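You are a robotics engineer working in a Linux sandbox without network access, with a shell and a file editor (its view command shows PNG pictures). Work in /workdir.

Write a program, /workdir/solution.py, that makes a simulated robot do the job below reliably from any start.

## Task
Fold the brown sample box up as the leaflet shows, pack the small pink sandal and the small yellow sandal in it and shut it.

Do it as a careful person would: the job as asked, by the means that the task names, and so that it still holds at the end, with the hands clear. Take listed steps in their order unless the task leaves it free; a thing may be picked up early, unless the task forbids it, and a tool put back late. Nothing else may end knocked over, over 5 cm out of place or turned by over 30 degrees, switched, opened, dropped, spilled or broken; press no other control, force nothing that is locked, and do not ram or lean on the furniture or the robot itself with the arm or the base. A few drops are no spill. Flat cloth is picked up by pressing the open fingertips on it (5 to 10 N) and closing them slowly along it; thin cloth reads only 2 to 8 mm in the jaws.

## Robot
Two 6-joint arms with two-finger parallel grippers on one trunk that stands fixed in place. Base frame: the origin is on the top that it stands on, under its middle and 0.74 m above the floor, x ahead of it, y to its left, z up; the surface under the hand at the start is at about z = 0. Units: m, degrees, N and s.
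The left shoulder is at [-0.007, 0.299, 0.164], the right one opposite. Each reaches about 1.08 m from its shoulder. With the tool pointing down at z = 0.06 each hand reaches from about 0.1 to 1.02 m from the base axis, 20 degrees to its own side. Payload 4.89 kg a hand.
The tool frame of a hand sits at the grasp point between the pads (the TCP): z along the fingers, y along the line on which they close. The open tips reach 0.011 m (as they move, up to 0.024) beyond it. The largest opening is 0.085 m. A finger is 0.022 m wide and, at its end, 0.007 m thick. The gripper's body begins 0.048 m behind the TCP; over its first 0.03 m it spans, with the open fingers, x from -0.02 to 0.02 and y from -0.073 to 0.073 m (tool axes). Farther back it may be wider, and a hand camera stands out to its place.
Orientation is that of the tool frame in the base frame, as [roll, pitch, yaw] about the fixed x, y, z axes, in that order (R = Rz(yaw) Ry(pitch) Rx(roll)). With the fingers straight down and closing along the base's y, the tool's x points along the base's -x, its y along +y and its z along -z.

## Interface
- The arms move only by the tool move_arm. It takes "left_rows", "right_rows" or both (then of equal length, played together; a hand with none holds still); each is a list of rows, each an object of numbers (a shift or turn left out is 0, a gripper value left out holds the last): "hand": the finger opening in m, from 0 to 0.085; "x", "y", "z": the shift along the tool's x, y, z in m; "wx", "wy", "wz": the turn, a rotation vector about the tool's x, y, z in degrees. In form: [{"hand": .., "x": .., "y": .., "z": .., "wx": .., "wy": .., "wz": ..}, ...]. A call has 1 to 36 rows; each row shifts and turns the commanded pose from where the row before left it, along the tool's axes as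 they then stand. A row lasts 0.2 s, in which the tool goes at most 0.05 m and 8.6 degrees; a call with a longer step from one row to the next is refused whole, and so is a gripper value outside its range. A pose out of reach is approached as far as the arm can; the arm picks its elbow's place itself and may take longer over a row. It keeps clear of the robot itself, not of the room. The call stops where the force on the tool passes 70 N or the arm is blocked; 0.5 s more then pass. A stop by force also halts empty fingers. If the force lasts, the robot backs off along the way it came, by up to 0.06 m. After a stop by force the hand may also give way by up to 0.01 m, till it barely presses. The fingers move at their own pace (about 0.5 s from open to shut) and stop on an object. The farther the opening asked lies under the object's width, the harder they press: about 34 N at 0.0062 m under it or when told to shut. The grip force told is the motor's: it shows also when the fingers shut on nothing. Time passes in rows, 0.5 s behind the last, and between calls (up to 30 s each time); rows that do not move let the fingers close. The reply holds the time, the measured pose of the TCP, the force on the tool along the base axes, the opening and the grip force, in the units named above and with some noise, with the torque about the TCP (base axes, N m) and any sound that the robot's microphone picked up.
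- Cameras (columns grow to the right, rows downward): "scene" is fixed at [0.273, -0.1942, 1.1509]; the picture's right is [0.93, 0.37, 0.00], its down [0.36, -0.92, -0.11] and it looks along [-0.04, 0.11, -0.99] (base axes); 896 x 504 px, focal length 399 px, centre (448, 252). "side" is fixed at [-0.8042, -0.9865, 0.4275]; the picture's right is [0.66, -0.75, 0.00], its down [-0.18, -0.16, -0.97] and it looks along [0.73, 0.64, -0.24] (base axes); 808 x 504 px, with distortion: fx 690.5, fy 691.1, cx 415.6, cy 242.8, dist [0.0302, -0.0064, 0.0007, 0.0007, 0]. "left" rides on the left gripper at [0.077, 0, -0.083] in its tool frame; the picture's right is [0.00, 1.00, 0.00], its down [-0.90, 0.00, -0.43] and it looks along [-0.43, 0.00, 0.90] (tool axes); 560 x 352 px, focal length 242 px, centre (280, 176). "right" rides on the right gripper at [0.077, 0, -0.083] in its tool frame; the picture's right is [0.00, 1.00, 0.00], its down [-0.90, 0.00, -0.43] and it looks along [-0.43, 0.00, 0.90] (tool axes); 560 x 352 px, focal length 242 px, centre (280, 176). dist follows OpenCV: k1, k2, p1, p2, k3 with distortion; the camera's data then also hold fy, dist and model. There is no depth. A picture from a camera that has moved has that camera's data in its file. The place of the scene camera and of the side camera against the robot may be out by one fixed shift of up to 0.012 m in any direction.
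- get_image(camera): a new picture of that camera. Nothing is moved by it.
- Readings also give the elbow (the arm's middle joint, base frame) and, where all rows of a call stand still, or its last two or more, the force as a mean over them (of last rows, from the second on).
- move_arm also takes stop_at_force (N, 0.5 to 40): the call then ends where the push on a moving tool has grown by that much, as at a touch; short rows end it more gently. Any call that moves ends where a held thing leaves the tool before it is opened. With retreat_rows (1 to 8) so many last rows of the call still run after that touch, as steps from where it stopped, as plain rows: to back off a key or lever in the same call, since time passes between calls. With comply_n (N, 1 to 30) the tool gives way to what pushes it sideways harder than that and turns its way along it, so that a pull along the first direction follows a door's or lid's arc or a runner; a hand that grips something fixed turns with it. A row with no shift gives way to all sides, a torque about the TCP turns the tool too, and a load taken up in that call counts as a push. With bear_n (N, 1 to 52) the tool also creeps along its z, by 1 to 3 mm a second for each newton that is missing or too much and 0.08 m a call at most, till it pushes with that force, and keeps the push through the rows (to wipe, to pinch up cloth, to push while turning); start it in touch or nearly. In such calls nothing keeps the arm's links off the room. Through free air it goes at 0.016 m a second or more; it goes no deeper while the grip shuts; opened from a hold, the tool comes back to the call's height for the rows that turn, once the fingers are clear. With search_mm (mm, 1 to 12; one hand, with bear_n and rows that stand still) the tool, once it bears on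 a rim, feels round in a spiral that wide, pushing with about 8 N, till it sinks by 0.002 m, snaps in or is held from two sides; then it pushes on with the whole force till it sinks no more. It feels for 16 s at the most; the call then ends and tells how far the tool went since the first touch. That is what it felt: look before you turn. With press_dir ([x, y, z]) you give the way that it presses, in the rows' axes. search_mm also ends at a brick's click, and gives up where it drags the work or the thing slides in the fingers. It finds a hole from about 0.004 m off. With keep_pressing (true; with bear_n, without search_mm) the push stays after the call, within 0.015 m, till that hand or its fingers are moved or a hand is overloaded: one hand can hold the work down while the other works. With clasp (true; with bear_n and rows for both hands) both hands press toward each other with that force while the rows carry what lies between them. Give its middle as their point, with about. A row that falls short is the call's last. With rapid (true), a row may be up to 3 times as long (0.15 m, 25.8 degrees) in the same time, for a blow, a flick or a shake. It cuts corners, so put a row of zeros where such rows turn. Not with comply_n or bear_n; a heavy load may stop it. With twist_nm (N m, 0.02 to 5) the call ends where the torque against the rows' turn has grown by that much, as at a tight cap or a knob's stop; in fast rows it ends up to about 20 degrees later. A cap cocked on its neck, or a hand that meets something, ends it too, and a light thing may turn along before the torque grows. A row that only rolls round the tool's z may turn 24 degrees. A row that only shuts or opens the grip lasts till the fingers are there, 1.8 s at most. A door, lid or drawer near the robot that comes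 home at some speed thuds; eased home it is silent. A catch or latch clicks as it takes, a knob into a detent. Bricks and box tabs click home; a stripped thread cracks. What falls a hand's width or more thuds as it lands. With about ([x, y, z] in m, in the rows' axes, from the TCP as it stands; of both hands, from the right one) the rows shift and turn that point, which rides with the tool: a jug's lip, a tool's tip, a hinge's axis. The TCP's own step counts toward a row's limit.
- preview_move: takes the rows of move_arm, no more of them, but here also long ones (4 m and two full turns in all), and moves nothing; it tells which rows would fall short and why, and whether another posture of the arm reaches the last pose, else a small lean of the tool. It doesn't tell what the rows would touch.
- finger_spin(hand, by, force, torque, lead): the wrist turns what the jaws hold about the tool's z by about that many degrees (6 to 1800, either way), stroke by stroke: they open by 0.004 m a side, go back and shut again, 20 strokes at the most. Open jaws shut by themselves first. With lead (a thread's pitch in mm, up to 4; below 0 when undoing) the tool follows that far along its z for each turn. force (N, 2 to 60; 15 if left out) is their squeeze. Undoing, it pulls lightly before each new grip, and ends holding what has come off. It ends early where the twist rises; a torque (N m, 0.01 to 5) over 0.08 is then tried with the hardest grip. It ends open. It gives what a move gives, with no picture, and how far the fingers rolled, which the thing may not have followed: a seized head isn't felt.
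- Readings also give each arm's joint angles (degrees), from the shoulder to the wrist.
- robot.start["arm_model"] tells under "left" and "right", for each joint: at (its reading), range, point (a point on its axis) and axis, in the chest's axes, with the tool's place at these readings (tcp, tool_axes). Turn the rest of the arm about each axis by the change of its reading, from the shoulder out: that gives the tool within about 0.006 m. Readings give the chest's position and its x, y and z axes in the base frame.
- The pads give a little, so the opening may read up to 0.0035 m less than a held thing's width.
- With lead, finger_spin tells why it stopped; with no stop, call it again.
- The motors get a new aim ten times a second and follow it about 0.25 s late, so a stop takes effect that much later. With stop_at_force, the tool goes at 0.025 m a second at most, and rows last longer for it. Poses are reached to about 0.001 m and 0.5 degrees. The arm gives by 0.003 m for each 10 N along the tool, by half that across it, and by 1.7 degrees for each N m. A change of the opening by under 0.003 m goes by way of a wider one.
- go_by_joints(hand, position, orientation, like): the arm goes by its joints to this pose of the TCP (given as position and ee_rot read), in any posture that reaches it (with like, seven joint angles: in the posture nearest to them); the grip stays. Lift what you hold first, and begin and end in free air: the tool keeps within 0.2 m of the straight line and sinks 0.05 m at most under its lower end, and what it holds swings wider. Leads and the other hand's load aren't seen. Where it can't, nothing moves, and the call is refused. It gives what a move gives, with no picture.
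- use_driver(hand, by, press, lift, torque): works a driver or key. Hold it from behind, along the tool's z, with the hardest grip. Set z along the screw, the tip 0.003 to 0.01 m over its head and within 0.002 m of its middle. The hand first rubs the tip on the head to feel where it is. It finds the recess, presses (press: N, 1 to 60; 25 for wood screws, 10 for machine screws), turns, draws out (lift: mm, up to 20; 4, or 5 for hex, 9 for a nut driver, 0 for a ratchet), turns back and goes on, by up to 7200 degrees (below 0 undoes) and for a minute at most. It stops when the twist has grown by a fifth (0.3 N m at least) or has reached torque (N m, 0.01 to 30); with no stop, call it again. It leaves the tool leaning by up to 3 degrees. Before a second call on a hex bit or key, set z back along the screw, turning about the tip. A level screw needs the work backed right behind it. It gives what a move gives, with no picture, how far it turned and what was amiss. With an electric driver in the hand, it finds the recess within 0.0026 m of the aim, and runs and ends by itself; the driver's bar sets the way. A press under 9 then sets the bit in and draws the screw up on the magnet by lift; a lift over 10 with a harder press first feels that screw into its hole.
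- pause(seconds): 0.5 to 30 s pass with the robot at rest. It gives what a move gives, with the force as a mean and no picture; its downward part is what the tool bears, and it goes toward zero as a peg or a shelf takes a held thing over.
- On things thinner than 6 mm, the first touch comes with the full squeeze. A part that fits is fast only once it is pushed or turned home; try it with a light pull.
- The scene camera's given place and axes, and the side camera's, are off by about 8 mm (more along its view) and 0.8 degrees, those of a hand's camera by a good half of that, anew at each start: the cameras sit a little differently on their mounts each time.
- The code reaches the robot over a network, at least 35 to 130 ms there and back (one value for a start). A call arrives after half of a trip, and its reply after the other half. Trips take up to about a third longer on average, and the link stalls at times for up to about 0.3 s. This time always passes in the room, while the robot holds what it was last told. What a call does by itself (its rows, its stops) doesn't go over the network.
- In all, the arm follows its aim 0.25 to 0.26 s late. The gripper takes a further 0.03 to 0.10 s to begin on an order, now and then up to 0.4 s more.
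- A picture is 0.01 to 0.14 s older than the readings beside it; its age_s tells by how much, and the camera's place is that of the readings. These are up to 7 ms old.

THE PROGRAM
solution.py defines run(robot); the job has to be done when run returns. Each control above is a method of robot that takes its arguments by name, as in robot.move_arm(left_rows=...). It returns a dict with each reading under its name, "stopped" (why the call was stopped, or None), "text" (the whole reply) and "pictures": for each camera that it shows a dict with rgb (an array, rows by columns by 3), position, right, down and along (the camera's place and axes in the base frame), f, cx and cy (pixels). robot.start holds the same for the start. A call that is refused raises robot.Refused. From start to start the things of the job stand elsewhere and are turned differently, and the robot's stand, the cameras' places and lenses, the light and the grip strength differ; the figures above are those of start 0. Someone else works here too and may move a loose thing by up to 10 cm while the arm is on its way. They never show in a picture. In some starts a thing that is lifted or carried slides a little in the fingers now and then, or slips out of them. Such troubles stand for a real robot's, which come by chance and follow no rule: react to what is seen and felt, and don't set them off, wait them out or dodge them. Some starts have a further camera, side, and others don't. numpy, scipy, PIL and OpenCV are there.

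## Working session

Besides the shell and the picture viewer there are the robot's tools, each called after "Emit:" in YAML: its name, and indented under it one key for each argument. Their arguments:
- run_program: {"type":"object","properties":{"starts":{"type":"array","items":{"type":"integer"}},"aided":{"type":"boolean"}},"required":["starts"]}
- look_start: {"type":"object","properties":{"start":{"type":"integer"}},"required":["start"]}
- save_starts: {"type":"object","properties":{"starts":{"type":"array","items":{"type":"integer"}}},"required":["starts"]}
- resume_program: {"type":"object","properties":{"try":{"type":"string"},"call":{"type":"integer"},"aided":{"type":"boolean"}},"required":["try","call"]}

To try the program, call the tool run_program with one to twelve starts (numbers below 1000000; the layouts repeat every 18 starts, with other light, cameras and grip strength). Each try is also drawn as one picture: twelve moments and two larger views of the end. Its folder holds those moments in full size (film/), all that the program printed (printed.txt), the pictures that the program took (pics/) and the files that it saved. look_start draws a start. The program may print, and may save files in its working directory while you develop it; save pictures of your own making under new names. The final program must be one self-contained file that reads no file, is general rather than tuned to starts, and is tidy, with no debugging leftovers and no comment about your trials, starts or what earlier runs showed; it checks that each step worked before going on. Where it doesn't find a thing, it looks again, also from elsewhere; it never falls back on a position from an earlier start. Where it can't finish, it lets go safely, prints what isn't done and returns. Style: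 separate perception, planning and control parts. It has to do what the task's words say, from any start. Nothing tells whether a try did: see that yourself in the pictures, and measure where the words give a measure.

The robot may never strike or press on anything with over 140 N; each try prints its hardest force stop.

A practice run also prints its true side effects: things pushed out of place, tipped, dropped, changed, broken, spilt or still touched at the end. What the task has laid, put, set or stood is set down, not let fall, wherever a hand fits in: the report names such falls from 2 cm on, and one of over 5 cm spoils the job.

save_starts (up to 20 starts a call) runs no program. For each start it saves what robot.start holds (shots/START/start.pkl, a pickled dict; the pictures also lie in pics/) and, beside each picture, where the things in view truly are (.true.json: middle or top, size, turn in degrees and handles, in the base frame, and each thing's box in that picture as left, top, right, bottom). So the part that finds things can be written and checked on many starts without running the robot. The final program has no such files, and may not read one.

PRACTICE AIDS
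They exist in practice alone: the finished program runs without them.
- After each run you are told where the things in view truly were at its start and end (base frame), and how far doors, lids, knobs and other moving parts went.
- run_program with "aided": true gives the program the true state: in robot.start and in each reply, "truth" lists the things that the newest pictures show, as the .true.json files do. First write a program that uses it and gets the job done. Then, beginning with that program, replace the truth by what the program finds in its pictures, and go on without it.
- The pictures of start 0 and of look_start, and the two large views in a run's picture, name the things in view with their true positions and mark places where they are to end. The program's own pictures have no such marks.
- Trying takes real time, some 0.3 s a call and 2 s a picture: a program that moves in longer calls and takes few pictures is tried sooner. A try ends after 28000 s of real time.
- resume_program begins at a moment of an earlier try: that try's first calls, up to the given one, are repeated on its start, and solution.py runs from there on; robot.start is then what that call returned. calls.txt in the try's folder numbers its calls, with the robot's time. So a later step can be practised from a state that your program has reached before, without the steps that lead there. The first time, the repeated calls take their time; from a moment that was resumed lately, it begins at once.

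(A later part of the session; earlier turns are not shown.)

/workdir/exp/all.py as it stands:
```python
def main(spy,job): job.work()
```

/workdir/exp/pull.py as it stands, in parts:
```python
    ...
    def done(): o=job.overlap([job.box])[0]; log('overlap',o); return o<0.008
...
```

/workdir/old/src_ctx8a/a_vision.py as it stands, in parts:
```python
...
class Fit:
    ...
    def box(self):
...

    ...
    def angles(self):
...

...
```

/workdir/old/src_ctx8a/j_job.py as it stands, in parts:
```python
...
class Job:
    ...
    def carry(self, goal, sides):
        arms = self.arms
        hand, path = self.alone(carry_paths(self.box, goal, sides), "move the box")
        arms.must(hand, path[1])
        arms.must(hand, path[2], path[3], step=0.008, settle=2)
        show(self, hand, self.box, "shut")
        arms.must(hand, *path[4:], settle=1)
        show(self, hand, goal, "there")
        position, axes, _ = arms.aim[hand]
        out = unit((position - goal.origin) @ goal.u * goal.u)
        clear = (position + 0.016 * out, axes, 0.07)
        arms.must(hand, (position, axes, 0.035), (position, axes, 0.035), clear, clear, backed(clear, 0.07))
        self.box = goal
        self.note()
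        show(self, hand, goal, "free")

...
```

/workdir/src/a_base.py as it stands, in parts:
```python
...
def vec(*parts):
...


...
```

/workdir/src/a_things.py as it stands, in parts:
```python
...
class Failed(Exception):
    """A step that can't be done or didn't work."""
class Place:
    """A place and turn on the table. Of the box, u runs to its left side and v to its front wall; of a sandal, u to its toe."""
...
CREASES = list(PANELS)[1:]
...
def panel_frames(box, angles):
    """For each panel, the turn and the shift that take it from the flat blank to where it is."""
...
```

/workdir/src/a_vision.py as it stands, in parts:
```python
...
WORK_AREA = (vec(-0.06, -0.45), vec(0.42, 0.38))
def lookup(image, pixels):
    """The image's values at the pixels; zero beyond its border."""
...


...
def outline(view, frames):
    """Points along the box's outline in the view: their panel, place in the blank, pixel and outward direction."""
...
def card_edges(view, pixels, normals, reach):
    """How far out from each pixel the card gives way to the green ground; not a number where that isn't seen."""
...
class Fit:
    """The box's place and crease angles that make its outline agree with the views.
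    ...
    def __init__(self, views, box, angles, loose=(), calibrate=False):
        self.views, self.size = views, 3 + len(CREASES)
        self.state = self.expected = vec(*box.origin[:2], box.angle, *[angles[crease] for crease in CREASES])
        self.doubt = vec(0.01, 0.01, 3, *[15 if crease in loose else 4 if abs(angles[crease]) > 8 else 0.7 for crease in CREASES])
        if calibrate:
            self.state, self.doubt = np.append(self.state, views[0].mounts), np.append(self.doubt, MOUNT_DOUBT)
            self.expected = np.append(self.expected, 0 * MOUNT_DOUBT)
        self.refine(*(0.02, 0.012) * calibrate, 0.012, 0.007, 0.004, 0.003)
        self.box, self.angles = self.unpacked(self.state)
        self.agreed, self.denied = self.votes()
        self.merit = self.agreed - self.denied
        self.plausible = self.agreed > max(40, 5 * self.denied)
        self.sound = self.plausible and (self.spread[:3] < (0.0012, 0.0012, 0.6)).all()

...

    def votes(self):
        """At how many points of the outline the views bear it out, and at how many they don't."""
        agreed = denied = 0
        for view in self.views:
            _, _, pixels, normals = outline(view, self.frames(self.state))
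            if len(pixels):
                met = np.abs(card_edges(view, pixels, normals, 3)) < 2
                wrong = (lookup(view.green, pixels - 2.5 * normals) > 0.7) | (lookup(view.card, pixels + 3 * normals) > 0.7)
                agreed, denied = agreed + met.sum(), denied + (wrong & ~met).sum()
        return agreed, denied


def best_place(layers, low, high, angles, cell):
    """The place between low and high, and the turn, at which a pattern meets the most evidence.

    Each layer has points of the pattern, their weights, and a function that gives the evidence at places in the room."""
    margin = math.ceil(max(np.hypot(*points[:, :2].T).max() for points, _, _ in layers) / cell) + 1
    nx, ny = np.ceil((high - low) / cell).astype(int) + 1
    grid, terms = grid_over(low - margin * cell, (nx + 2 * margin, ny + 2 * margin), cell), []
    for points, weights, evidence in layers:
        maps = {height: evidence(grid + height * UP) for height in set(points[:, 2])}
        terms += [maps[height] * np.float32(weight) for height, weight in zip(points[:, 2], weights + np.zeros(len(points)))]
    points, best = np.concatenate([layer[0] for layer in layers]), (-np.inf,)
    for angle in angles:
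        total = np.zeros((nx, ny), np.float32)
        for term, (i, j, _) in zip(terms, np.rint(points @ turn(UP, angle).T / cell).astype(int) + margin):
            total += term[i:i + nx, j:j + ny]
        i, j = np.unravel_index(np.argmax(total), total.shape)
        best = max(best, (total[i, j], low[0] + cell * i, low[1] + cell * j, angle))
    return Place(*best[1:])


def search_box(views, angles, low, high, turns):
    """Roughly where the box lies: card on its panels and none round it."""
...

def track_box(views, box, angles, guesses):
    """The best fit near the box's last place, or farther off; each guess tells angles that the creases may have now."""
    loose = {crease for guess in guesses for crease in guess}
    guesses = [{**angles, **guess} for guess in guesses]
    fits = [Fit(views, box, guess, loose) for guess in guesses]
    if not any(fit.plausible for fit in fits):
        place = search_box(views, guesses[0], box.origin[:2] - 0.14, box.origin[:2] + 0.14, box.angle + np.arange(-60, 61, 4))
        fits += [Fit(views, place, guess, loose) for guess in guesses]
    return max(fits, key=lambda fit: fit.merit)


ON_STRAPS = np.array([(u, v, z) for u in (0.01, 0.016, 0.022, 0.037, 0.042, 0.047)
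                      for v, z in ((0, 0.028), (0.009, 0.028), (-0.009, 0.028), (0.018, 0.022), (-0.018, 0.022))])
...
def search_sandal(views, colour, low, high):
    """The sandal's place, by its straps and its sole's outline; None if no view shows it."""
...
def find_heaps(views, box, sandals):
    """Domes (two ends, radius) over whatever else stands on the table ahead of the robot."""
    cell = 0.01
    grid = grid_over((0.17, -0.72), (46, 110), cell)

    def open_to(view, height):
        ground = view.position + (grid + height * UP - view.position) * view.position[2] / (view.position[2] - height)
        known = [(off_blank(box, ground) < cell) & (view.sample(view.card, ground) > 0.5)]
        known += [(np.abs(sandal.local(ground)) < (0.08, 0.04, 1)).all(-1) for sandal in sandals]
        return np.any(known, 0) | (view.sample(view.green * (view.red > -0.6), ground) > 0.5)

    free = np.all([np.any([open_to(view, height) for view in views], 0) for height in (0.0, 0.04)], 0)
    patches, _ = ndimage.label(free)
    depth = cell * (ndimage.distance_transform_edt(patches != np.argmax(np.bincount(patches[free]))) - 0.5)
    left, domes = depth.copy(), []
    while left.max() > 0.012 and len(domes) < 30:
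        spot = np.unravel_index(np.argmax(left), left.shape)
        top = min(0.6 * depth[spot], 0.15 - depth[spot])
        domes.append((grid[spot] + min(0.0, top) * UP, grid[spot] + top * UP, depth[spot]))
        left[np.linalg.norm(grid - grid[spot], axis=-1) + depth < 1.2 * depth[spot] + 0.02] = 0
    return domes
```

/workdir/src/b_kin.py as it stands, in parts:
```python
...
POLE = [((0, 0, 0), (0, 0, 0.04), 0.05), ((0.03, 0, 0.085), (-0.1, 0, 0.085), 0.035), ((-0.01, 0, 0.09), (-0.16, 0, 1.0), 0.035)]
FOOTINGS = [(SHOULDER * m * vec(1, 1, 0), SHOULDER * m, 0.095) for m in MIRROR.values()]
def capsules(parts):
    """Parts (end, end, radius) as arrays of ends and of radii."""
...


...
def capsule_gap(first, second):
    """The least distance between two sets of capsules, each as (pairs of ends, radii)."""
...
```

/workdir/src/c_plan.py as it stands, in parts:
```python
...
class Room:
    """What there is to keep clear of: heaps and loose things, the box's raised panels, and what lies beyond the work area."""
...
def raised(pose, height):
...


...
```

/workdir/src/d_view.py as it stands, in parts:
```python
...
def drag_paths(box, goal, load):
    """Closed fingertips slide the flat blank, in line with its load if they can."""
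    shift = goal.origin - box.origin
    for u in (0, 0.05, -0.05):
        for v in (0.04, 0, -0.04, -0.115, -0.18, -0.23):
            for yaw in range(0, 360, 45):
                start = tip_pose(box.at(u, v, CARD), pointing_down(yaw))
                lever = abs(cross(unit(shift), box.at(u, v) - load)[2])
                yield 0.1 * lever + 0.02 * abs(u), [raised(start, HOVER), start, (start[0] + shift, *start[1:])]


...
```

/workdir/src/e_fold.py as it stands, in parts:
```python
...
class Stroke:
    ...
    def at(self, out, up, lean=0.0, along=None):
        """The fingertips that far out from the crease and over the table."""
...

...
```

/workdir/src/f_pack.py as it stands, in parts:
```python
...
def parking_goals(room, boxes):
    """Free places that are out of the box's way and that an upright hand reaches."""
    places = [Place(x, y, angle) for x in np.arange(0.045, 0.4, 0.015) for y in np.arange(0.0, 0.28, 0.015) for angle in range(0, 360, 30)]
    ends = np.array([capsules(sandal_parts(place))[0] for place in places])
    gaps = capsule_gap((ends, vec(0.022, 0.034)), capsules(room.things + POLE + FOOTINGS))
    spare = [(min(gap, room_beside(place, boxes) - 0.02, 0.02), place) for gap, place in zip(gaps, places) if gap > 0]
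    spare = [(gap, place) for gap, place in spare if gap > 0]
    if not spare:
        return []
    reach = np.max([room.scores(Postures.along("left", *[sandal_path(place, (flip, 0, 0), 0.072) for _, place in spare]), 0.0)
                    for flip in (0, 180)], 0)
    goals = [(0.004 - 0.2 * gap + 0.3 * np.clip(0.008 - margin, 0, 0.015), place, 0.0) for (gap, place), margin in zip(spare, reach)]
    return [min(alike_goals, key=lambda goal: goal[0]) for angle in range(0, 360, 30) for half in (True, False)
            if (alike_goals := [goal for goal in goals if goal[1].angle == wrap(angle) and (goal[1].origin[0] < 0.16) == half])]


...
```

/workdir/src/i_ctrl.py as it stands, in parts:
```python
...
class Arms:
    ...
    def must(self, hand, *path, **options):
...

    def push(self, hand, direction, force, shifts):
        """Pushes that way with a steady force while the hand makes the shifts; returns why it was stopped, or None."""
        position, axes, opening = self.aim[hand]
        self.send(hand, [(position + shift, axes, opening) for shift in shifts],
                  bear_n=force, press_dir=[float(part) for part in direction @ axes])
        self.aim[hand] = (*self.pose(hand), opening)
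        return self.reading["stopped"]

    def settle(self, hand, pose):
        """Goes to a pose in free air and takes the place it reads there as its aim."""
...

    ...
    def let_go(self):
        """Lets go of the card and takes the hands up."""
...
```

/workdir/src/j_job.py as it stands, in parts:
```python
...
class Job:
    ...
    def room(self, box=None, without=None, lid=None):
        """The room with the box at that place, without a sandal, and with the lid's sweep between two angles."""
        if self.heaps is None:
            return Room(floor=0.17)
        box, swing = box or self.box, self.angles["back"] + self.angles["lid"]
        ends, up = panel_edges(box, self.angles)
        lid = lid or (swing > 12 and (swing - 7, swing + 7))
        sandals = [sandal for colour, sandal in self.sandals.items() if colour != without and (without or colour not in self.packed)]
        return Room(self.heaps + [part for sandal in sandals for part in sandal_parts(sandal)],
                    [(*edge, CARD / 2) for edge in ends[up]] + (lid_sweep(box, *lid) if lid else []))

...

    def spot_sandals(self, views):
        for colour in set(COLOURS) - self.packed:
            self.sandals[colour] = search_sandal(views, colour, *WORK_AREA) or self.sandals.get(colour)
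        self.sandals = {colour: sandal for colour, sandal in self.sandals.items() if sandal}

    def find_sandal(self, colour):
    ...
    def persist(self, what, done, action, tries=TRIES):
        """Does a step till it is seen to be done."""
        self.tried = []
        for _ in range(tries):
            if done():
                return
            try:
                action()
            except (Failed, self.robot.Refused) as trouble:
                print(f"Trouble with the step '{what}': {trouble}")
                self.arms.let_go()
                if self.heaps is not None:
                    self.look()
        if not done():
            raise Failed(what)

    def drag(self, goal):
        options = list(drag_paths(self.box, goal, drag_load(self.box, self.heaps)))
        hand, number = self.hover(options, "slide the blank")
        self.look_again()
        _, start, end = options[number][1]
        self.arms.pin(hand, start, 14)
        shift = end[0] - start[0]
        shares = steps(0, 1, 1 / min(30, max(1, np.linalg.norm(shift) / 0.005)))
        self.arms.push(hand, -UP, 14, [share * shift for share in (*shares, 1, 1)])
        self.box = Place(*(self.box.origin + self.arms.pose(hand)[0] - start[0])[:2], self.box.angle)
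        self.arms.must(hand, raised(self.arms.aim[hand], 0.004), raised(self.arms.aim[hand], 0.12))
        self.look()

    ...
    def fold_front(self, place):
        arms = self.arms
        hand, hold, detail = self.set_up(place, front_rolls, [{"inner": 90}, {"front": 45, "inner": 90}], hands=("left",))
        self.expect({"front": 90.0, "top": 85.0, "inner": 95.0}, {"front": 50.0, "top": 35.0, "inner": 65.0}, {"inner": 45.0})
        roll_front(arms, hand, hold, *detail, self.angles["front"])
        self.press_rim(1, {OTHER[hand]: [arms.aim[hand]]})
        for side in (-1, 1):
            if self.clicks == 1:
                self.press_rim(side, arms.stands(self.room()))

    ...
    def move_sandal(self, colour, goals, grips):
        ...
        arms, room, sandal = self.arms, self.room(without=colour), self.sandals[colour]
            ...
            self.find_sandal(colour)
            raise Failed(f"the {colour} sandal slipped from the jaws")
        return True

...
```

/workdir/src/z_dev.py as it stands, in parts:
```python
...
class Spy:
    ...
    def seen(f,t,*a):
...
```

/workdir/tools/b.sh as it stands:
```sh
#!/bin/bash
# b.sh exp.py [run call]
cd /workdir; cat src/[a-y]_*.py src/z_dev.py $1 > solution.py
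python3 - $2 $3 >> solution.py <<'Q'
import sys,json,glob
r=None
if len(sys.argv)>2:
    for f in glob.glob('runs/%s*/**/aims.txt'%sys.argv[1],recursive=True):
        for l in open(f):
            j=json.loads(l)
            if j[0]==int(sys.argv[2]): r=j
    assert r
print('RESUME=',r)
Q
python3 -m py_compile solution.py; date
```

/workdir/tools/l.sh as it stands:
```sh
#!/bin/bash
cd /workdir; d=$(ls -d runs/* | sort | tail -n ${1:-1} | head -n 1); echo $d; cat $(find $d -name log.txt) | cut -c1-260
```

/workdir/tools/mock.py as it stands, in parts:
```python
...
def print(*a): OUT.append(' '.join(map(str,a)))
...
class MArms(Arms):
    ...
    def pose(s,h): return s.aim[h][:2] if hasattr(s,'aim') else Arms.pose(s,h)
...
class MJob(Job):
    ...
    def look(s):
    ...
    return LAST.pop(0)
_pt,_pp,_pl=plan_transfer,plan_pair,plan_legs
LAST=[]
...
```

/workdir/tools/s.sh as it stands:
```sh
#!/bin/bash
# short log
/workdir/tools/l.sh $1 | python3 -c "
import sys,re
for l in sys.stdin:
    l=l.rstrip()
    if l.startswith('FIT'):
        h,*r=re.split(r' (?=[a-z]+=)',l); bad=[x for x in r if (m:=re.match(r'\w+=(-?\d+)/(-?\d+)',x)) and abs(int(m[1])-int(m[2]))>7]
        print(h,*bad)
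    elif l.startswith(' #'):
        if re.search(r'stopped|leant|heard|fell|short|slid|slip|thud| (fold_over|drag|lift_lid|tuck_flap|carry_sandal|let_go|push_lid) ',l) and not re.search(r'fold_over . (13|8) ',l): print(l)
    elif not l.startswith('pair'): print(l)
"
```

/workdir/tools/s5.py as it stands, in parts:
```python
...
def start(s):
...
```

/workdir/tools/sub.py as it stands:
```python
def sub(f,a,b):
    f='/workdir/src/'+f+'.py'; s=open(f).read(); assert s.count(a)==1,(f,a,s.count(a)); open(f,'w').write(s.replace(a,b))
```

```bash
cd /workdir && cat > /tmp/e.py <<'E'
exec(open('/workdir/tools/sub.py').read())
sub('d_view','''    """Closed fingertips slide the flat blank, in line with its load if they can."""
    shift = goal.origin - box.origin
''','''    """Closed fingertips slide the flat blank, in line with its load if they can. The card lags behind them."""
    shift = 1.45 * (goal.origin - box.origin)
''')
sub('d_view','''                yield 0.1 * lever + 0.02 * abs(u), ''','''                yield 0.1 * lever + 0.02 * abs(u + 0.3 * shift @ box.u), ''')
sub('i_ctrl','''        self.aim[hand] = (*self.pose(hand), opening)
        return self.reading["stopped"]
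''','''        position, axes = self.pose(hand)
        self.aim[hand] = (position + 0.0004 * force * direction * (not self.reading["stopped"]), axes, opening)
''')
sub('i_ctrl','''while the hand makes the shifts; returns why it was stopped, or None."""''','''while the hand makes the shifts."""''')
sub('j_job','''        self.box = Place(*(self.box.origin + self.arms.pose(hand)[0] - start[0])[:2], self.box.angle)
        self.arms.must(hand, raised(self.arms.aim[hand], 0.004), raised(self.arms.aim[hand], 0.12))
''','''        self.box = goal
        self.arms.settle(hand, raised(self.arms.aim[hand], 0.12))
''')
sub('f_pack','''    gaps = capsule_gap((ends, vec(0.022, 0.034)), capsules(room.things + POLE + FOOTINGS))
''','''    gaps = np.min([capsule_gap((ends, vec(0.022, 0.034)), capsules(parts)) + slack
                   for parts, slack in ((room.things + POLE + FOOTINGS, 0.0), (room.fringed + POLE, 0.008))], 0)
''')
sub('a_vision','''        self.agreed, self.denied = self.votes()
''','''        self.agreed, self.denied = votes(views, self.box, self.angles)
''')
s=open('/workdir/src/a_vision.py').read()
i=s.index('    def votes(self):'); j=s.index('def best_place')
s=s[:i]+'''
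def votes(views, box, angles):
    """At how many points of the box's outline the views bear it out, and at how many they don't."""
    frames, agreed, denied = panel_frames(box, angles), 0, 0
    for view in views:
        _, _, pixels, normals = outline(view, frames)
        if len(pixels):
            met = np.abs(card_edges(view, pixels, normals, 3)) < 2
            wrong = (lookup(view.green, pixels - 2.5 * normals) > 0.7) | (lookup(view.card, pixels + 3 * normals) > 0.7)
            agreed, denied = agreed + met.sum(), denied + (wrong & ~met).sum()
    return agreed, denied


'''+s[j:]
i=s.index('def track_box'); j=s.index('ON_STRAPS =')
s=s[:i]+'''def refolded(fit):
    """Tries other angles for one crease after another, while a good part of the outline is denied."""
    for _ in range(3):
        if fit.denied < 15:
            break
        changes = [(crease, fit.angles[crease] + sign * size) for crease in CREASES
                   for size in (4, 8, 15, 25, 40, 60, 85) for sign in (1, -1)]
        changes = [change for change in changes if min(-5, fit.angles[change[0]]) < change[1] < 115]
        changes.sort(key=lambda change: -np.subtract(*votes(fit.views, fit.box, {**fit.angles, change[0]: change[1]})))
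        fits = [Fit(fit.views, fit.box, {**fit.angles, crease: angle}, {crease}) for crease, angle in changes[:3]]
        fits = [other for other in fits if other.agreed > fit.agreed + 10 and other.denied < fit.denied - 8]
        if not fits:
            break
        fit = max(fits, key=lambda other: other.merit)
    return fit


def track_box(views, box, angles, guesses):
    """The best fit near the box's last place, or farther off. Each guess tells angles that creases may have now, the likeliest first."""
    loose = {crease for guess in guesses for crease in guess}

    def best_near(place):
        fits = [Fit(views, place, {**angles, **guess}, loose) for guess in guesses]
        best, unchanged = max(fits, key=lambda fit: fit.merit - 2 * fits.index(fit)), fits[guesses.index({})]
        if abs(best.merit - unchanged.merit) < 5 and any(abs(best.angles[crease] - unchanged.angles[crease]) > 25 for crease in loose):
            best.sound = False
        return best

    fit = best_near(box)
    if not fit.plausible:
        place = search_box(views, fit.angles, box.origin[:2] - 0.14, box.origin[:2] + 0.14, box.angle + np.arange(-60, 61, 4))
        fit = max(fit, best_near(place), key=lambda other: other.merit)
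    return refolded(fit)


'''+s[j:]
open('/workdir/src/a_vision.py','w').write(s)
sub('j_job','''        self.tried = []
        for _ in range(tries):
            if done():
                return
            try:
                action()
            except (Failed, self.robot.Refused) as trouble:
                print(f"Trouble with the step '{what}': {trouble}")
                self.arms.let_go()
                if self.heaps is not None:
                    self.look()
        if not done():
            raise Failed(what)
''','''        self.tried, unsure = [], False
        for left in range(tries, -1, -1):
            try:
                if unsure:
                    self.look()
                    unsure = False
                if done():
                    return
                if left:
                    action()
            except (Failed, self.robot.Refused) as trouble:
                print(f"Trouble with the step '{what}': {trouble}")
                self.arms.let_go()
                unsure = self.heaps is not None
        raise Failed(what)
''')
sub('j_job','''            self.sandals[colour] = search_sandal(views, colour, *WORK_AREA) or self.sandals.get(colour)
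        self.sandals = {colour: sandal for colour, sandal in self.sandals.items() if sandal}
''','''            seen, known = search_sandal(views, colour, *WORK_AREA), self.sandals.get(colour)
            if seen and not (known and np.linalg.norm(seen.at(0.03, 0) - known.at(0.03, 0)) < 0.012):
                self.sandals[colour] = seen
''')
sub('j_job','''    def spot_sandals(self, views):
''','''    def spot_sandals(self, views):
        """Notes where the sandals lie, if their straps aren't where they were."""
''')
sub('j_job','''{"front": 50.0, "top": 35.0, "inner": 65.0}, {"inner": 45.0})''','''{"front": 50.0, "top": 35.0, "inner": 65.0},
                    {"front": 50.0, "top": 3.0, "inner": 54.0}, {"inner": 45.0})''')
sub('j_job','''f"the {colour} sandal slipped from the jaws"''','''f"the jaws missed the {colour} sandal or lost it"''')
sub('j_job','''        return Room(self.heaps + [part for''','''        return Room(self.heaps, [part for''')
s=open('/workdir/tools/mock.py').read()
open('/workdir/tools/mock.py','w').write(s)
E
python3 /tmp/e.py; time python3 tools/mock.py > v/mock.txt; grep -E "==|DONE|FAIL|DRAG|Trouble|Error|NONE|UNREA|transfer" v/mock.txt | cut -c1-150 | tr '\n' '|' | sed 's/==/\n==/g; s/ {[^}]*}//g; s/  transfer/T/g; s/ 0.[0-9]s//g'
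```

```text
== 0|T (193,66,-149) 8 (('left', (180, 0, 0)), '(45,135,-120)') 18 18l17 18l17|T (58,243,25) -5 (('left', (0, -34, 9)), '(215,-111,-53)') 4|T (45,135,-120) 3 (('left', (180, 0, 0)), '(163,-151,128)') 2|DONE t483 190 20s|
== 1|T (143,78,-32) 8 (('left', (180, 0, 0)), '(105,135,0)') 8 18r11 18r11|T (107,219,37) -2 (('left', (180, -17, 9)), '(215,-111,-53)') 4|T (105,135,0) 3 (('left', (180, 0, 0)), '(163,-151,128)') 2|DONE t487 191 20s|
== 2|T (154,43,-4) 8 (('left', (180, 0, 0)), '(45,120,30)') 16|  DRAG (181,-220,38)|T (132,197,99) -2 (('left', (180, -17, -9)), '(164,-152,-52)') 4|T (45,120,30) 3 (('left', (0, 0, 0)), '(217,-114,127)') 2|DONE t502 196 14s|
== 3|T (138,55,-23) 5 (('left', (180, 17, 0)), '(285,135,0)') 12 18r17|  DRAG (137,-194,-21) 17r17|T (102,170,-8) 2 (('left', (0, 0, 9)), '(164,-152,128)') 4|T (285,135,0) 0 (('right', (180, 0, 9)), '(217,-114,-53)') 2|DONE t492 196 15s|
== 4|T (106,99,-174) 8 (('left', (180, 0, 0)), '(105,135,0)') 13 24r19 24r19|T (38,195,5) -9 (('left', (0, 0, 9)), '(166,-152,125)') 4|T (105,135,0) 0 (('left', (180, -17, 0)), '(217,-112,-55)') 2|DONE t474 189 14s|
== 5|T (203,69,-21) 5 (('left', (0, 0, 0)), '(375,135,-180)') 12|  DRAG (156,-235,-12)|T (68,202,-75) 0 (('left', (0, 17, 0)), '(215,-112,126)') 4|T (375,135,-180) -1 (('right', (180, 0, 0)), '(162,-152,-53)') 2|DONE t517 196 15s|
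== 6|T (262,76,-1) 8 (('left', (180, 0, 0)), '(285,135,-150)') 7|  DRAG (117,-289,88)|  DRAG (118,-265,88) 12l15|T (73,209,-63) 0 (('left', (180, 17, 0)), '(167,-153,127)') 4|T (285,135,-150) 3 (('right', (180, 0, 0)), '(219,-111,-53)') 2|DONE t532 203 18s|
== 7|T (113,90,-78) 8 (('left', (180, 0, 0)), '(45,135,-120)') 10 20l3 20l3|T (91,222,-2) -6 (('left', (0, 0, 9)), '(164,-154,127)') 4|T (45,135,-120) -4 (('left', (180, 0, 0)), '(218,-115,127)') 2|DONE t482 192 16s|
== 8|T (103,128,-9) 8 (('left', (180, 0, 0)), '(45,150,-150)') 19|T (133,50,0) 8 (('left', (180, 0, 0)), '(135,150,30)') 19 17l17 17l17|T (45,150,-150) 3 (('left', (0, 0, 0)), '(217,-114,127)') 4|T (135,150,30) 3 (('left', (180, 0, 0)), '(162,-155,128)') 2|DONE t503 198 13s|
== 9|T (210,25,-12) 7 (('left', (180, 0, 0)), '(45,165,-150)') 15 20l16 20l16|T (143,131,178) 8 (('left', (180, 0, 0)), '(180,150,-180)') 18 30l0 30l0|T (180,150,-180) 3 (('left', (0, 0, 0)), '(215,-113,128)') 4|T (45,165,-150) 2 (('left', (180, 0, 0)), '(162,-156,128)') 2|DONE t494 198 17s|
== 10|T (133,50,0) 8 (('left', (180, 0, 0)), '(120,150,-150)') 15 24l19 24l19|T (20,171,-126) 3 (('left', (180, 0, 0)), '(162,-151,127)') 4|T (120,150,-150) 1 (('left', (0, 0, 0)), '(216,-112,126)') 2|DONE t488 190 14s|
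== 11|T (196,82,2) 8 (('left', (180, 0, 0)), '(75,135,-150)') 18 19l6 19l6|T (42,202,-178) 2 (('left', (0, 0, -9)), '(217,-112,125)') 4|T (75,135,-150) 3 (('left', (0, 0, 0)), '(160,-153,125)') 2|DONE t484 189 14s|
== 12|T (211,113,2) 8 (('left', (180, 0, 0)), '(45,150,-150)') 15 18l15 18l15|T (216,194,172) -35 None 4|T (216,194,172) -20 (('left', (180, 34, -18)), '(255,120,-30)') 19|T (255,120,-30) 3 (('left', (180, 0, 0)), '(164,-152,127)') 4|T (45,150,-150) 3 (('left', (0, 0, 0)), '(218,-110,127)') 2|DONE t512 200 14s|
== 13|T (133,50,0) 8 (('left', (180, 0, 0)), '(225,135,-180)') 17|  DRAG (180,-223,1)|T (104,170,-73) 2 (('left', (0, 0, 9)), '(165,-147,127)') 4|T (225,135,-180) 3 (('right', (0, 0, 0)), '(215,-108,-53)') 2|DONE t524 198 13s|
== 14|T (184,43,-8) 8 (('left', (180, 0, 0)), '(150,135,0)') 19 24l18 24l18|T (53,178,76) 0 (('left', (180, -17, 0)), '(218,-112,-53)') 4|T (150,135,0) 3 (('left', (180, 0, 0)), '(163,-152,127)') 2|DONE t492 193 14s|
== 15|T (132,32,17) 8 (('left', (0, 0, 0)), '(195,150,-180)') 18 19r19 19r19|T (56,183,-45) 2 (('left', (0, 0, 9)), '(161,-151,127)') 4|T (195,150,-180) 3 (('right', (180, 0, 0)), '(214,-113,-53)') 2|DONE t490 190 12s|
== 16|T (171,72,-11) 8 (('left', (180, 0, 0)), '(150,135,0)') 10 18l14|  DRAG (78,-164,-10) 17l14|T (54,188,-176) 2 (('left', (180, 0, -9)), '(216,-114,127)') 4|T (150,135,0) 3 (('right', (180, 0, 0)), '(162,-151,-53)') 2|DONE t507 197 14s|
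== 17|T (156,5,15) 6 (('left', (180, 0, 0)), '(135,180,-30)') 19|  DRAG (185,-244,-3)|T (59,162,145) 2 (('left', (180, 0, -9)), '(214,-108,127)') 4|T (135,180,-30) -4 (('left', (180, 0, 0)), '(162,-146,126)') 2|DONE t503 196 13s|
real	2m15.632s
user	4m5.918s
sys	0m21.569s
```

```bash
cd /workdir && cat > /tmp/e.py <<'E'
exec(open('/workdir/tools/sub.py').read())
sub('a_vision','len(domes) < 30','len(domes) < 60')
sub('a_vision','1.2 * depth[spot] + 0.02]','1.1 * depth[spot] + 0.014]')
sub('f_pack','np.arange(0.045, 0.4, 0.015)','np.arange(0.045, 0.34, 0.015)')
E
python3 /tmp/e.py; tools/b.sh exp/all.py; nproc
```

```text
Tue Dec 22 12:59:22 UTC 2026
2
```

Emit:
run_program:
  starts: [30,24,4,5]
  aided: true

```text
start 30: the program ran to its end; ended at 656 s after 412 calls; force stops 3, the hardest at 70 N; side effects: none; picture: runs/072_start30/film.png
truly, at the start (base frame, m): brown sample box middle [0.148, -0.155, 0.002], turned -176.0 degrees; small pink sandal middle [0.216, 0.194, 0.015], turned 172.0 degrees; brown sample box inside top [0.148, -0.157, 0.003], turned -176.0 degrees; small yellow sandal middle [0.211, 0.113, 0.015], turned 2.0 degrees; box leaflet middle [0.638, -0.274, 0.133], turned -90.0 degrees; grey t-shirt middle [0.43, 0.031, 0.047]; low glitter strap middle [0.524, 0.352, 0.025], turned 0.0 degrees; jewel stud middle [0.438, 0.284, 0.022], turned 0.0 degrees; tall silver strap middle [0.47, 0.352, 0.034], turned 0.0 degrees; padded heel pin middle [0.498, 0.436, 0.033], turned 0.0 degrees; folded teal t-shirt middle [0.467, -0.674, 0.029], turned -89.0 degrees; folded teal t-shirt middle [0.484, -0.669, 0.009], turned -91.0 degrees; right footbed middle [0.311, 0.344, 0.033], turned 0.0 degrees; bent shank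 middle [0.258, 0.262, 0.035], turned 0.0 degrees
truly, at the end (base frame, m): brown sample box middle [0.191, -0.132, 0.002], turned -143.0 degrees; small pink sandal middle [0.221, -0.113, 0.018], turned 127.0 degrees; brown sample box inside top [0.192, -0.133, 0.003], turned -143.0 degrees; small yellow sandal middle [0.166, -0.154, 0.018], turned 128.0 degrees; brown sample box wall top middle [0.141, -0.066, 0.06], turned to 85.4 degrees (shut 90.0, open 0.0); brown sample box lid middle [0.195, -0.138, 0.058], turned to 92.9 degrees (shut 90.0, open 0.0); brown sample box back wall middle [0.244, -0.202, 0.031], turned to 87.9 degrees (shut 90.0, open 0.0); brown sample box front wall middle [0.139, -0.063, 0.031], turned to 89.5 degrees (shut 90.0, open 0.0); brown sample box inner wall middle [0.143, -0.069, 0.032], turned to 93.8 degrees (shut 90.0, open 0.0); brown sample box lid flap middle [0.146, -0.072, 0.033], turned to 87.0 degrees (shut 90.0, open 0.0); brown sample box left back ear middle [0.299, -0.155, 0.031], turned to 89.5 degrees (shut 90.0, open 0.0); brown sample box left front ear middle [0.198, -0.022, 0.031], turned to 89.6 degrees (shut 90.0, open 0.0); brown sample box left lid wing middle [0.271, -0.077, 0.036], turned to 90.0 degrees (shut 90.0, open 0.0); brown sample box right back ear middle [0.184, -0.242, 0.031], turned to 89.5 degrees (shut 90.0, open 0.0); brown sample box right front ear middle [0.083, -0.109, 0.031], turned to 89.6 degrees (shut 90.0, open 0.0); brown sample box left side middle [0.272, -0.071, 0.031], turned to 89.9 degrees (shut 90.0, open 0.0)
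truly, parts that move: brown sample box inner wall turns from 90 (shut) to 0 (open) degrees: -0 at the start, -0 to 130 on the way, 93.8 at the end; brown sample box front wall turns from 90 (shut) to 0 (open) degrees: -0 at the start, -5.3 to 90.5 on the way, 89.5 at the end; brown sample box left side turns from 90 (shut) to 0 (open) degrees: 0 at the start, 0 to 161.9 on the way, 89.9 at the end; brown sample box wall top turns from 90 (shut) to 0 (open) degrees: -0 at the start, -0.6 to 86.4 on the way, 85.4 at the end; brown sample box left front ear turns from 90 (shut) to 0 (open) degrees: -0 at the start, -78.8 to 159 on the way, 89.6 at the end; brown sample box back wall turns from 90 (shut) to 0 (open) degrees: -0 at the start, -4.7 to 90.5 on the way, 87.9 at the end; brown sample box right side turns from 90 (shut) to 0 (open) degrees: 0 at the start, 0 to 162.3 on the way, 89.2 at the end; brown sample box right front ear turns from 90 (shut) to 0 (open) degrees: -0 at the start, -78.8 to 161 on the way, 89.6 at the end
Trouble with the step 'pack the pink sandal': the left hand was stopped (stopped in row 5 (left hand): the force on the tool passed its limit at 70 N (the readings are from after the stop); the commanded pose is now the measured one)
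Trouble with the step 'pack the pink sandal': the left hand was stopped (stopped in row 6 (left hand): the force on the tool passed its limit at 70 N (the readings are from after the stop); the commanded pose is now the measured one)
Trouble with the step 'pack the pink sandal': the left hand was stopped (stopped in row 6 (left hand): the force on the tool passed its limit at 70 N (the readings are from after the stop); the commanded pose is now the measured one)

start 24: the program ran to its end; ended at 718 s after 393 calls; force stops 0; side effects: none; picture: runs/072_start24/film.png
truly, at the start (base frame, m): brown sample box middle [0.142, -0.188, 0.002], turned -92.0 degrees; small pink sandal middle [0.073, 0.209, 0.015], turned -63.0 degrees; brown sample box inside top [0.144, -0.188, 0.003], turned -92.0 degrees; small yellow sandal middle [0.262, 0.076, 0.015], turned -1.0 degrees; grey t-shirt middle [0.43, -0.019, 0.048]; brown sample box left lid wing middle [0.376, -0.075, 0.003], turned to 0.0 degrees (shut 90.0, open 0.0); jewel stud middle [0.438, 0.234, 0.022], turned 0.0 degrees; box leaflet middle [0.627, -0.326, 0.133], turned -95.0 degrees; brown sample box lid flap middle [0.474, -0.198, 0.005], turned to -0.0 degrees (shut 90.0, open 0.0); low glitter strap middle [0.524, 0.302, 0.025], turned 0.0 degrees; tall silver strap middle [0.47, 0.302, 0.034], turned 0.0 degrees; folded teal t-shirt middle [0.467, -0.724, 0.029], turned -89.0 degrees; folded teal t-shirt middle [0.484, -0.719, 0.009], turned -91.0 degrees; brown sample box lid middle [0.368, -0.195, 0.003], turned to 0.3 degrees (shut 90.0, open 0.0); brown sample box left back ear middle [0.259, -0.061, 0.002], turned to -0.0 degrees (shut 90.0, open 0.0); bent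 shank middle [0.257, 0.212, 0.035], turned 0.0 degrees
truly, at the end (base frame, m): brown sample box middle [0.191, -0.129, 0.002], turned -143.0 degrees; small pink sandal middle [0.165, -0.152, 0.018], turned 128.0 degrees; brown sample box inside top [0.192, -0.131, 0.003], turned -143.0 degrees; small yellow sandal middle [0.218, -0.116, 0.018], turned -53.0 degrees; brown sample box wall top middle [0.141, -0.062, 0.06], turned to 82.2 degrees (shut 90.0, open 0.0); brown sample box lid middle [0.195, -0.135, 0.059], turned to 92.5 degrees (shut 90.0, open 0.0); brown sample box back wall middle [0.243, -0.2, 0.031], turned to 87.8 degrees (shut 90.0, open 0.0); brown sample box front wall middle [0.139, -0.06, 0.031], turned to 89.6 degrees (shut 90.0, open 0.0); brown sample box inner wall middle [0.143, -0.065, 0.032], turned to 97.1 degrees (shut 90.0, open 0.0); brown sample box lid flap middle [0.146, -0.069, 0.034], turned to 87.3 degrees (shut 90.0, open 0.0); brown sample box left back ear middle [0.298, -0.154, 0.03], turned to 89.5 degrees (shut 90.0, open 0.0); brown sample box left front ear middle [0.199, -0.02, 0.03], turned to 89.6 degrees (shut 90.0, open 0.0); brown sample box left lid wing middle [0.271, -0.075, 0.036], turned to 90.1 degrees (shut 90.0, open 0.0); brown sample box left side middle [0.272, -0.069, 0.031], turned to 90.6 degrees (shut 90.0, open 0.0); brown sample box right front ear middle [0.083, -0.105, 0.031], turned to 89.6 degrees (shut 90.0, open 0.0); brown sample box right lid wing middle [0.116, -0.19, 0.036], turned to 92.7 degrees (shut 90.0, open 0.0)
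truly, parts that move: brown sample box left lid wing turns from 90 (shut) to 0 (open) degrees: 0 at the start, -0.1 to 172 on the way, 90.1 at the end; brown sample box lid flap turns from 90 (shut) to 0 (open) degrees: -0 at the start, -0.1 to 119.3 on the way, 87.3 at the end; brown sample box lid turns from 90 (shut) to 0 (open) degrees: 0.3 at the start, -0.3 to 92.5 on the way, 92.5 at the end; brown sample box left back ear turns from 90 (shut) to 0 (open) degrees: -0 at the start, -78.8 to 160.7 on the way, 89.5 at the end; brown sample box front wall turns from 90 (shut) to 0 (open) degrees: -0 at the start, -4.4 to 90.5 on the way, 89.6 at the end; brown sample box wall top turns from 90 (shut) to 0 (open) degrees: 0 at the start, -0.6 to 82.2 on the way, 82.2 at the end; brown sample box left side turns from 90 (shut) to 0 (open) degrees: -0 at the start, -0 to 161.5 on the way, 90.6 at the end; brown sample box right side turns from 90 (shut) to 0 (open) degrees: -0 at the start, -0 to 162 on the way, 88.9 at the end
Trouble with the step 'turn an ear in': the left hand was stopped (fell short)

start 4: the program ran to its end; ended at 652 s after 368 calls; force stops 0; side effects: none; picture: runs/072_start4/film.png
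truly, at the start (base frame, m): brown sample box middle [0.184, -0.26, 0.002], turned 173.0 degrees; small pink sandal middle [0.038, 0.195, 0.015], turned 5.0 degrees; brown sample box inside top [0.184, -0.262, 0.003], turned 173.0 degrees; small yellow sandal middle [0.106, 0.099, 0.015], turned -174.0 degrees; grey t-shirt middle [0.43, -0.019, 0.047]; folded teal t-shirt middle [0.467, -0.724, 0.029], turned -89.0 degrees; folded teal t-shirt middle [0.484, -0.719, 0.009], turned -91.0 degrees; brown sample box left front ear middle [0.327, -0.165, 0.002], turned to -0.0 degrees (shut 90.0, open 0.0); box leaflet middle [0.626, -0.286, 0.133], turned -88.0 degrees; jewel stud middle [0.438, 0.234, 0.022], turned 0.0 degrees; brown sample box left lid wing middle [0.274, -0.503, 0.002], turned to 0.0 degrees (shut 90.0, open 0.0); brown sample box inner wall middle [0.206, -0.082, 0.002], turned to -0.0 degrees (shut 90.0, open 0.0); brown sample box wall top middle [0.202, -0.113, 0.002], turned to -0.0 degrees (shut 90.0, open 0.0); brown sample box left side middle [0.314, -0.276, 0.002], turned to 0.0 degrees (shut 90.0, open 0.0); bent shank middle [0.257, 0.212, 0.035], turned 0.0 degrees; brown sample box left back ear middle [0.3, -0.388, 0.002], turned to 0.0 degrees (shut 90.0, open 0.0)
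truly, at the end (base frame, m): brown sample box middle [0.192, -0.131, 0.002], turned -143.0 degrees; small pink sandal middle [0.166, -0.152, 0.018], turned -55.0 degrees; small yellow sandal middle [0.22, -0.111, 0.018], turned 126.0 degrees; brown sample box wall top middle [0.142, -0.064, 0.06], turned to 81.1 degrees (shut 90.0, open 0.0); brown sample box lid middle [0.196, -0.136, 0.057], turned to 93.8 degrees (shut 90.0, open 0.0); brown sample box back wall middle [0.244, -0.201, 0.031], turned to 87.9 degrees (shut 90.0, open 0.0); brown sample box front wall middle [0.14, -0.061, 0.031], turned to 89.6 degrees (shut 90.0, open 0.0); brown sample box inner wall middle [0.145, -0.067, 0.032], turned to 98.1 degrees (shut 90.0, open 0.0); brown sample box left back ear middle [0.3, -0.154, 0.031], turned to 89.5 degrees (shut 90.0, open 0.0); brown sample box lid flap middle [0.147, -0.07, 0.03], turned to 86.0 degrees (shut 90.0, open 0.0); brown sample box left front ear middle [0.2, -0.021, 0.031], turned to 89.6 degrees (shut 90.0, open 0.0); brown sample box left lid wing middle [0.272, -0.076, 0.034], turned to 90.2 degrees (shut 90.0, open 0.0); brown sample box right back ear middle [0.184, -0.241, 0.031], turned to 89.8 degrees (shut 90.0, open 0.0); brown sample box left side middle [0.274, -0.07, 0.031], turned to 89.8 degrees (shut 90.0, open 0.0); brown sample box right front ear middle [0.084, -0.107, 0.031], turned to 89.6 degrees (shut 90.0, open 0.0); brown sample box right lid wing middle [0.117, -0.191, 0.034], turned to 92.1 degrees (shut 90.0, open 0.0)
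truly, parts that move: brown sample box left front ear turns from 90 (shut) to 0 (open) degrees: -0 at the start, -78.8 to 160.6 on the way, 89.6 at the end; brown sample box left lid wing turns from 90 (shut) to 0 (open) degrees: 0 at the start, 0 to 172 on the way, 90.2 at the end; brown sample box inner wall turns from 90 (shut) to 0 (open) degrees: -0 at the start, -0 to 128.9 on the way, 98.1 at the end; brown sample box wall top turns from 90 (shut) to 0 (open) degrees: -0 at the start, -0.5 to 81.2 on the way, 81.1 at the end; brown sample box left side turns from 90 (shut) to 0 (open) degrees: 0 at the start, 0 to 161.8 on the way, 89.8 at the end; brown sample box left back ear turns from 90 (shut) to 0 (open) degrees: 0 at the start, -78.8 to 160.2 on the way, 89.5 at the end; brown sample box front wall turns from 90 (shut) to 0 (open) degrees: -0 at the start, -5.4 to 90.5 on the way, 89.6 at the end; brown sample box back wall turns from 90 (shut) to 0 (open) degrees: -0 at the start, -4.6 to 90.5 on the way, 87.9 at the end

start 5: the program ran to its end; ended at 1077 s after 601 calls; force stops 0; side effects: none; picture: runs/072_start5/film.png
truly, at the start (base frame, m): brown sample box middle [0.233, -0.234, 0.002], turned 167.0 degrees; small pink sandal middle [0.068, 0.202, 0.015], turned -75.0 degrees; brown sample box inside top [0.232, -0.236, 0.003], turned 167.0 degrees; small yellow sandal middle [0.203, 0.069, 0.015], turned -21.0 degrees; brown sample box left lid wing middle [0.299, -0.485, 0.002], turned to 0.0 degrees (shut 90.0, open 0.0); grey t-shirt middle [0.429, -0.019, 0.047]; brown sample box left back ear middle [0.335, -0.373, 0.002], turned to 0.4 degrees (shut 90.0, open 0.0); folded teal t-shirt middle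 [0.467, -0.724, 0.029], turned -89.0 degrees; box leaflet middle [0.607, -0.296, 0.133], turned -91.0 degrees; folded teal t-shirt middle [0.484, -0.719, 0.009], turned -91.0 degrees; brown sample box lid middle [0.183, -0.455, 0.002], turned to -0.0 degrees (shut 90.0, open 0.0); brown sample box inner wall middle [0.272, -0.059, 0.004], turned to 0.7 degrees (shut 90.0, open 0.0); brown sample box left front ear middle [0.385, -0.153, 0.002], turned to -0.0 degrees (shut 90.0, open 0.0); brown sample box left side middle [0.36, -0.263, 0.002], turned to 0.0 degrees (shut 90.0, open 0.0); brown sample box wall top middle [0.265, -0.09, 0.003], turned to 0.8 degrees (shut 90.0, open 0.0); brown sample box back wall middle [0.207, -0.347, 0.002], turned to 0.0 degrees (shut 90.0, open 0.0)
truly, at the end (base frame, m): brown sample box middle [0.164, -0.132, 0.002], turned 177.0 degrees; small pink sandal middle [0.068, 0.202, 0.015], turned -75.0 degrees; brown sample box inside top [0.164, -0.134, 0.003], turned 177.0 degrees; small yellow sandal middle [0.181, 0.151, 0.015], turned 150.0 degrees; brown sample box inner wall middle [0.173, 0.03, 0.041], turned to 49.4 degrees (shut 90.0, open 0.0); brown sample box left back ear middle [0.233, -0.218, 0.032], turned to 93.5 degrees (shut 90.0, open 0.0); brown sample box left side middle [0.267, -0.138, 0.031], turned to 86.2 degrees (shut 90.0, open 0.0); brown sample box left front ear middle [0.243, -0.052, 0.032], turned to 87.5 degrees (shut 90.0, open 0.0); brown sample box wall top middle [0.172, 0.014, 0.015], turned to 2.1 degrees (shut 90.0, open 0.0); brown sample box right back ear middle [0.075, -0.209, 0.039], turned to 92.3 degrees (shut 90.0, open 0.0); brown sample box back wall middle [0.157, -0.248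, 0.002], turned to 0.1 degrees (shut 90.0, open 0.0); brown sample box front wall middle [0.171, -0.017, 0.008], turned to 12.2 degrees (shut 90.0, open 0.0); brown sample box right side middle [0.052, -0.126, 0.029], turned to 69.0 degrees (shut 90.0, open 0.0); brown sample box right front ear middle [0.079, -0.024, 0.036], turned to 48.0 degrees (shut 90.0, open 0.0); bent shank middle [0.257, 0.212, 0.035], turned 0.0 degrees; brown sample box lid middle [0.151, -0.358, 0.002], turned to -0.1 degrees (shut 90.0, open 0.0)
truly, parts that move: brown sample box left lid wing turns from 90 (shut) to 0 (open) degrees: 0 at the start, -0.1 to 0.3 on the way, 0.2 at the end; brown sample box left back ear turns from 90 (shut) to 0 (open) degrees: 0.4 at the start, -78.8 to 160.6 on the way, 93.5 at the end; brown sample box lid turns from 90 (shut) to 0 (open) degrees: -0 at the start, -0.3 to 3.3 on the way, -0.1 at the end; brown sample box inner wall turns from 90 (shut) to 0 (open) degrees: 0.7 at the start, 0.1 to 88.6 on the way, 49.4 at the end; brown sample box left front ear turns from 90 (shut) to 0 (open) degrees: -0 at the start, -78.8 to 160.2 on the way, 87.5 at the end; brown sample box left side turns from 90 (shut) to 0 (open) degrees: 0 at the start, 0 to 161.9 on the way, 86.2 at the end; brown sample box wall top turns from 90 (shut) to 0 (open) degrees: 0.8 at the start, -0.5 to 12.4 on the way, 2.1 at the end; brown sample box back wall turns from 90 (shut) to 0 (open) degrees: 0 at the start, -4.4 to 1.5 on the way, 0.1 at the end
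Trouble with the step 'roll the front wall in': the front wall isn't between the jaws
Trouble with the step 'roll the front wall in': the fingertips don't catch the panel's edge
Trouble with the step 'roll the front wall in': the fingertips don't catch the panel's edge
Trouble with the step 'roll the front wall in': the fingertips don't catch the panel's edge
Trouble with the step 'roll the front wall in': the left hand was stopped (fell short)
```

```bash
cd /workdir && cat > tools/t.sh <<'E'
#!/bin/bash
# terse log of last n runs
for i in $(seq $1 -1 1); do /workdir/tools/s.sh $i | grep -E "^runs|PRINT|EXC|END|UNSOUND|stopped|SLOW|slid|slip|thud|fell|^FIT.*/" | cut -c1-200; done; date
E
chmod +x tools/t.sh; tools/t.sh 4
```

```text
runs/072_start24
 #42 drag l 31 [-144 -233   26] F [ 6  1 14] w0.0 [-98  -9] -6  lf=1 llw=1 rlw=1 shirt=430,-28 SLOW58
PRINT Trouble with the step 'turn an ear in': the left hand was stopped (fell short)
FIT #174 t326 (159,-131,-3.9) [1.0 -0.1 0.0] 152 34 [0.9 0.3 0.2] UNSOUND
END #393 t718 13:09:53 bw=88 fw=90 iw=97 lbe=90 lf=87 lfe=90 lid=92 llw=90 ls=91 rbe=90 rfe=90 rlw=93 rs=89 wt=82 shirt=430,-28
runs/072_start30
 #325 move_sandal l 5 [202 260  59] F [1 0 1] w72.2 [ 0 -1] -1    stopped in row 5 (left hand): the force on the tool passed its limit at 70 N (the readings are from after the stop); the commanded pos
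PRINT Trouble with the step 'pack the pink sandal': the left hand was stopped (stopped in row 5 (left hand): the force on the tool passed its limit at 70 N (the readings are from after the stop); the 
 #337 move_sandal l 6 [204 260  59] F [-1 -1  0] w71.9 [1 2] 0    stopped in row 6 (left hand): the force on the tool passed its limit at 70 N (the readings are from after the stop); the commanded pos
PRINT Trouble with the step 'pack the pink sandal': the left hand was stopped (stopped in row 6 (left hand): the force on the tool passed its limit at 70 N (the readings are from after the stop); the 
 #349 move_sandal l 6 [205 261  59] F [-2  2  4] w72.9 [2 1] 0    stopped in row 6 (left hand): the force on the tool passed its limit at 70 N (the readings are from after the stop); the commanded pos
PRINT Trouble with the step 'pack the pink sandal': the left hand was stopped (stopped in row 6 (left hand): the force on the tool passed its limit at 70 N (the readings are from after the stop); the 
END #412 t656 13:07:47 bw=88 fw=90 iw=94 lbe=90 lf=87 lfe=90 lid=93 llw=90 ls=90 rbe=90 rfe=90 rlw=92 rs=89 wt=85 shirt=430,32
runs/072_start4
END #368 t652 13:08:09 bw=88 fw=90 iw=98 lbe=90 lf=86 lfe=90 lid=94 llw=90 ls=90 rbe=90 rfe=90 rlw=92 rs=89 wt=81 shirt=430,-20
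runs/072_start5
 #148 twist_ear r 36 [-75  39  57] F [0 1 0] w0.0 [-25 -22] 7  rfe=48 rs=87  stopped in row 33 (right hand): the held thing left the tool; the commanded pose is now the measured one
FIT #156 t305 (194,-167,35.8) [1.3 -0.1 -0.1] 220 15 [0.4 0.4 0.1]  rfe=90/48
FIT #161 t322 (195,-167,35.8) [1.8 -0.1 -0.1] 162 26 [0.9 1.1 0.2]  rfe=90/48
FIT #169 t336 (189,-160,29.4) [0.7 0.5 -4.4] 185 14 [0.6 0.9 0.2]  rfe=90/48
FIT #178 t356 (161,-130,-3.7) [-1.1 0.8 -2.2] 152 46 [0.8 0.6 0.2] UNSOUND rfe=90/48
FIT #182 t372 (163,-129,-3.9) [0.8 1.6 -2.4] 343 85 [0.5 0.4 0.1] UNSOUND rfe=90/48
FIT #185 t382 (163,-130,-3.8) [0.9 1.2 -2.3] 454 29 [0.4 0.6 0.1]  rfe=90/48
FIT #200 t423 (169,-130,-4.9) [1.8 -0.3 -2.9] 260 32 [0.3 0.4 0.1]  rfe=90/48
FIT #205 t439 (168,-130,-4.7) [1.4 0.2 -0.0] 231 32 [0.2 0.3 0.1]  rfe=90/48
PRINT Trouble with the step 'roll the front wall in': the front wall isn't between the jaws
FIT #234 t489 (170,-128,-4.3) [0.8 1.7 0.6] 228 54 [0.3 0.7 0.1] UNSOUND rfe=90/48
FIT #238 t506 (170,-129,-4.3) [0.7 0.7 0.6] 460 76 [0.3 0.5 0.1]  rfe=90/48
FIT #243 t522 (170,-129,-4.2) [0.7 0.7 0.7] 208 60 [0.2 0.6 0.1] UNSOUND rfe=90/48
FIT #246 t534 (170,-129,-4.2) [0.7 0.8 0.7] 398 81 [0.2 0.5 0.1] UNSOUND rfe=90/48
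FIT #249 t549 (170,-129,-4.3) [1.1 1.1 0.6] 402 26 [0.4 0.7 0.1]  rfe=90/48
PRINT Trouble with the step 'roll the front wall in': the fingertips don't catch the panel's edge
FIT #332 t655 (172,-129,-4.0) [1.1 0.0 1.2] 230 33 [0.4 0.5 0.1]  rfe=90/48
FIT #336 t671 (173,-128,-4.0) [1.5 0.7 1.2] 222 7 [0.3 0.7 0.1]  rfe=90/48
FIT #345 t686 (160,-132,-3.6) [0.8 0.5 -0.3] 208 61 [0.2 0.5 0.1] UNSOUND rfe=90/48
FIT #348 t699 (160,-131,-3.6) [0.8 1.3 -0.3] 396 83 [0.2 0.5 0.1] UNSOUND rfe=90/48
FIT #351 t714 (160,-130,-3.7) [1.0 1.6 -0.4] 386 39 [0.4 0.8 0.1]  rfe=90/48
PRINT Trouble with the step 'roll the front wall in': the fingertips don't catch the panel's edge
FIT #432 t819 (162,-132,-3.4) [0.7 0.6 0.2] 226 35 [0.4 0.4 0.1]  rfe=90/48
FIT #437 t830 (162,-132,-3.4) [0.7 0.8 0.1] 205 61 [0.2 0.5 0.1] UNSOUND rfe=90/48
FIT #440 t842 (162,-132,-3.5) [0.7 0.6 0.1] 385 89 [0.2 0.4 0.1] UNSOUND rfe=90/48
FIT #443 t852 (162,-132,-3.5) [0.8 1.0 0.0] 393 37 [0.4 0.7 0.1]  rfe=90/48
PRINT Trouble with the step 'roll the front wall in': the fingertips don't catch the panel's edge
FIT #520 t953 (163,-131,-3.3) [0.9 0.7 0.5] 221 35 [0.4 0.4 0.1]  rfe=90/48
FIT #525 t964 (163,-131,-3.3) [1.0 0.7 0.4] 202 58 [0.2 0.5 0.1] UNSOUND rfe=90/48
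FIT #528 t977 (163,-131,-3.3) [0.9 0.8 0.4] 381 78 [0.2 0.4 0.1] UNSOUND rfe=90/48
FIT #531 t988 (163,-131,-3.4) [0.9 1.2 0.4] 395 31 [0.4 0.7 0.1]  rfe=90/48
PRINT Trouble with the step 'roll the front wall in': the left hand was stopped (fell short)
FIT #601 t1077 (165,-132,-3.1) [1.1 0.5 0.9] 221 32 [0.4 0.4 0.1]  wt=10/2 rfe=90/48
EXC Failed('roll the front wall in') [('run', 1935), ('main', 1938), ('work', 1837), ('persist', 1930), ('persist', 1616)]
END #601 t1077 13:15:00 fw=12 iw=49 lbe=94 lfe=88 ls=86 rbe=92 rfe=48 rs=69 wt=2 shirt=428,-20
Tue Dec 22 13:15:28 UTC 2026
```

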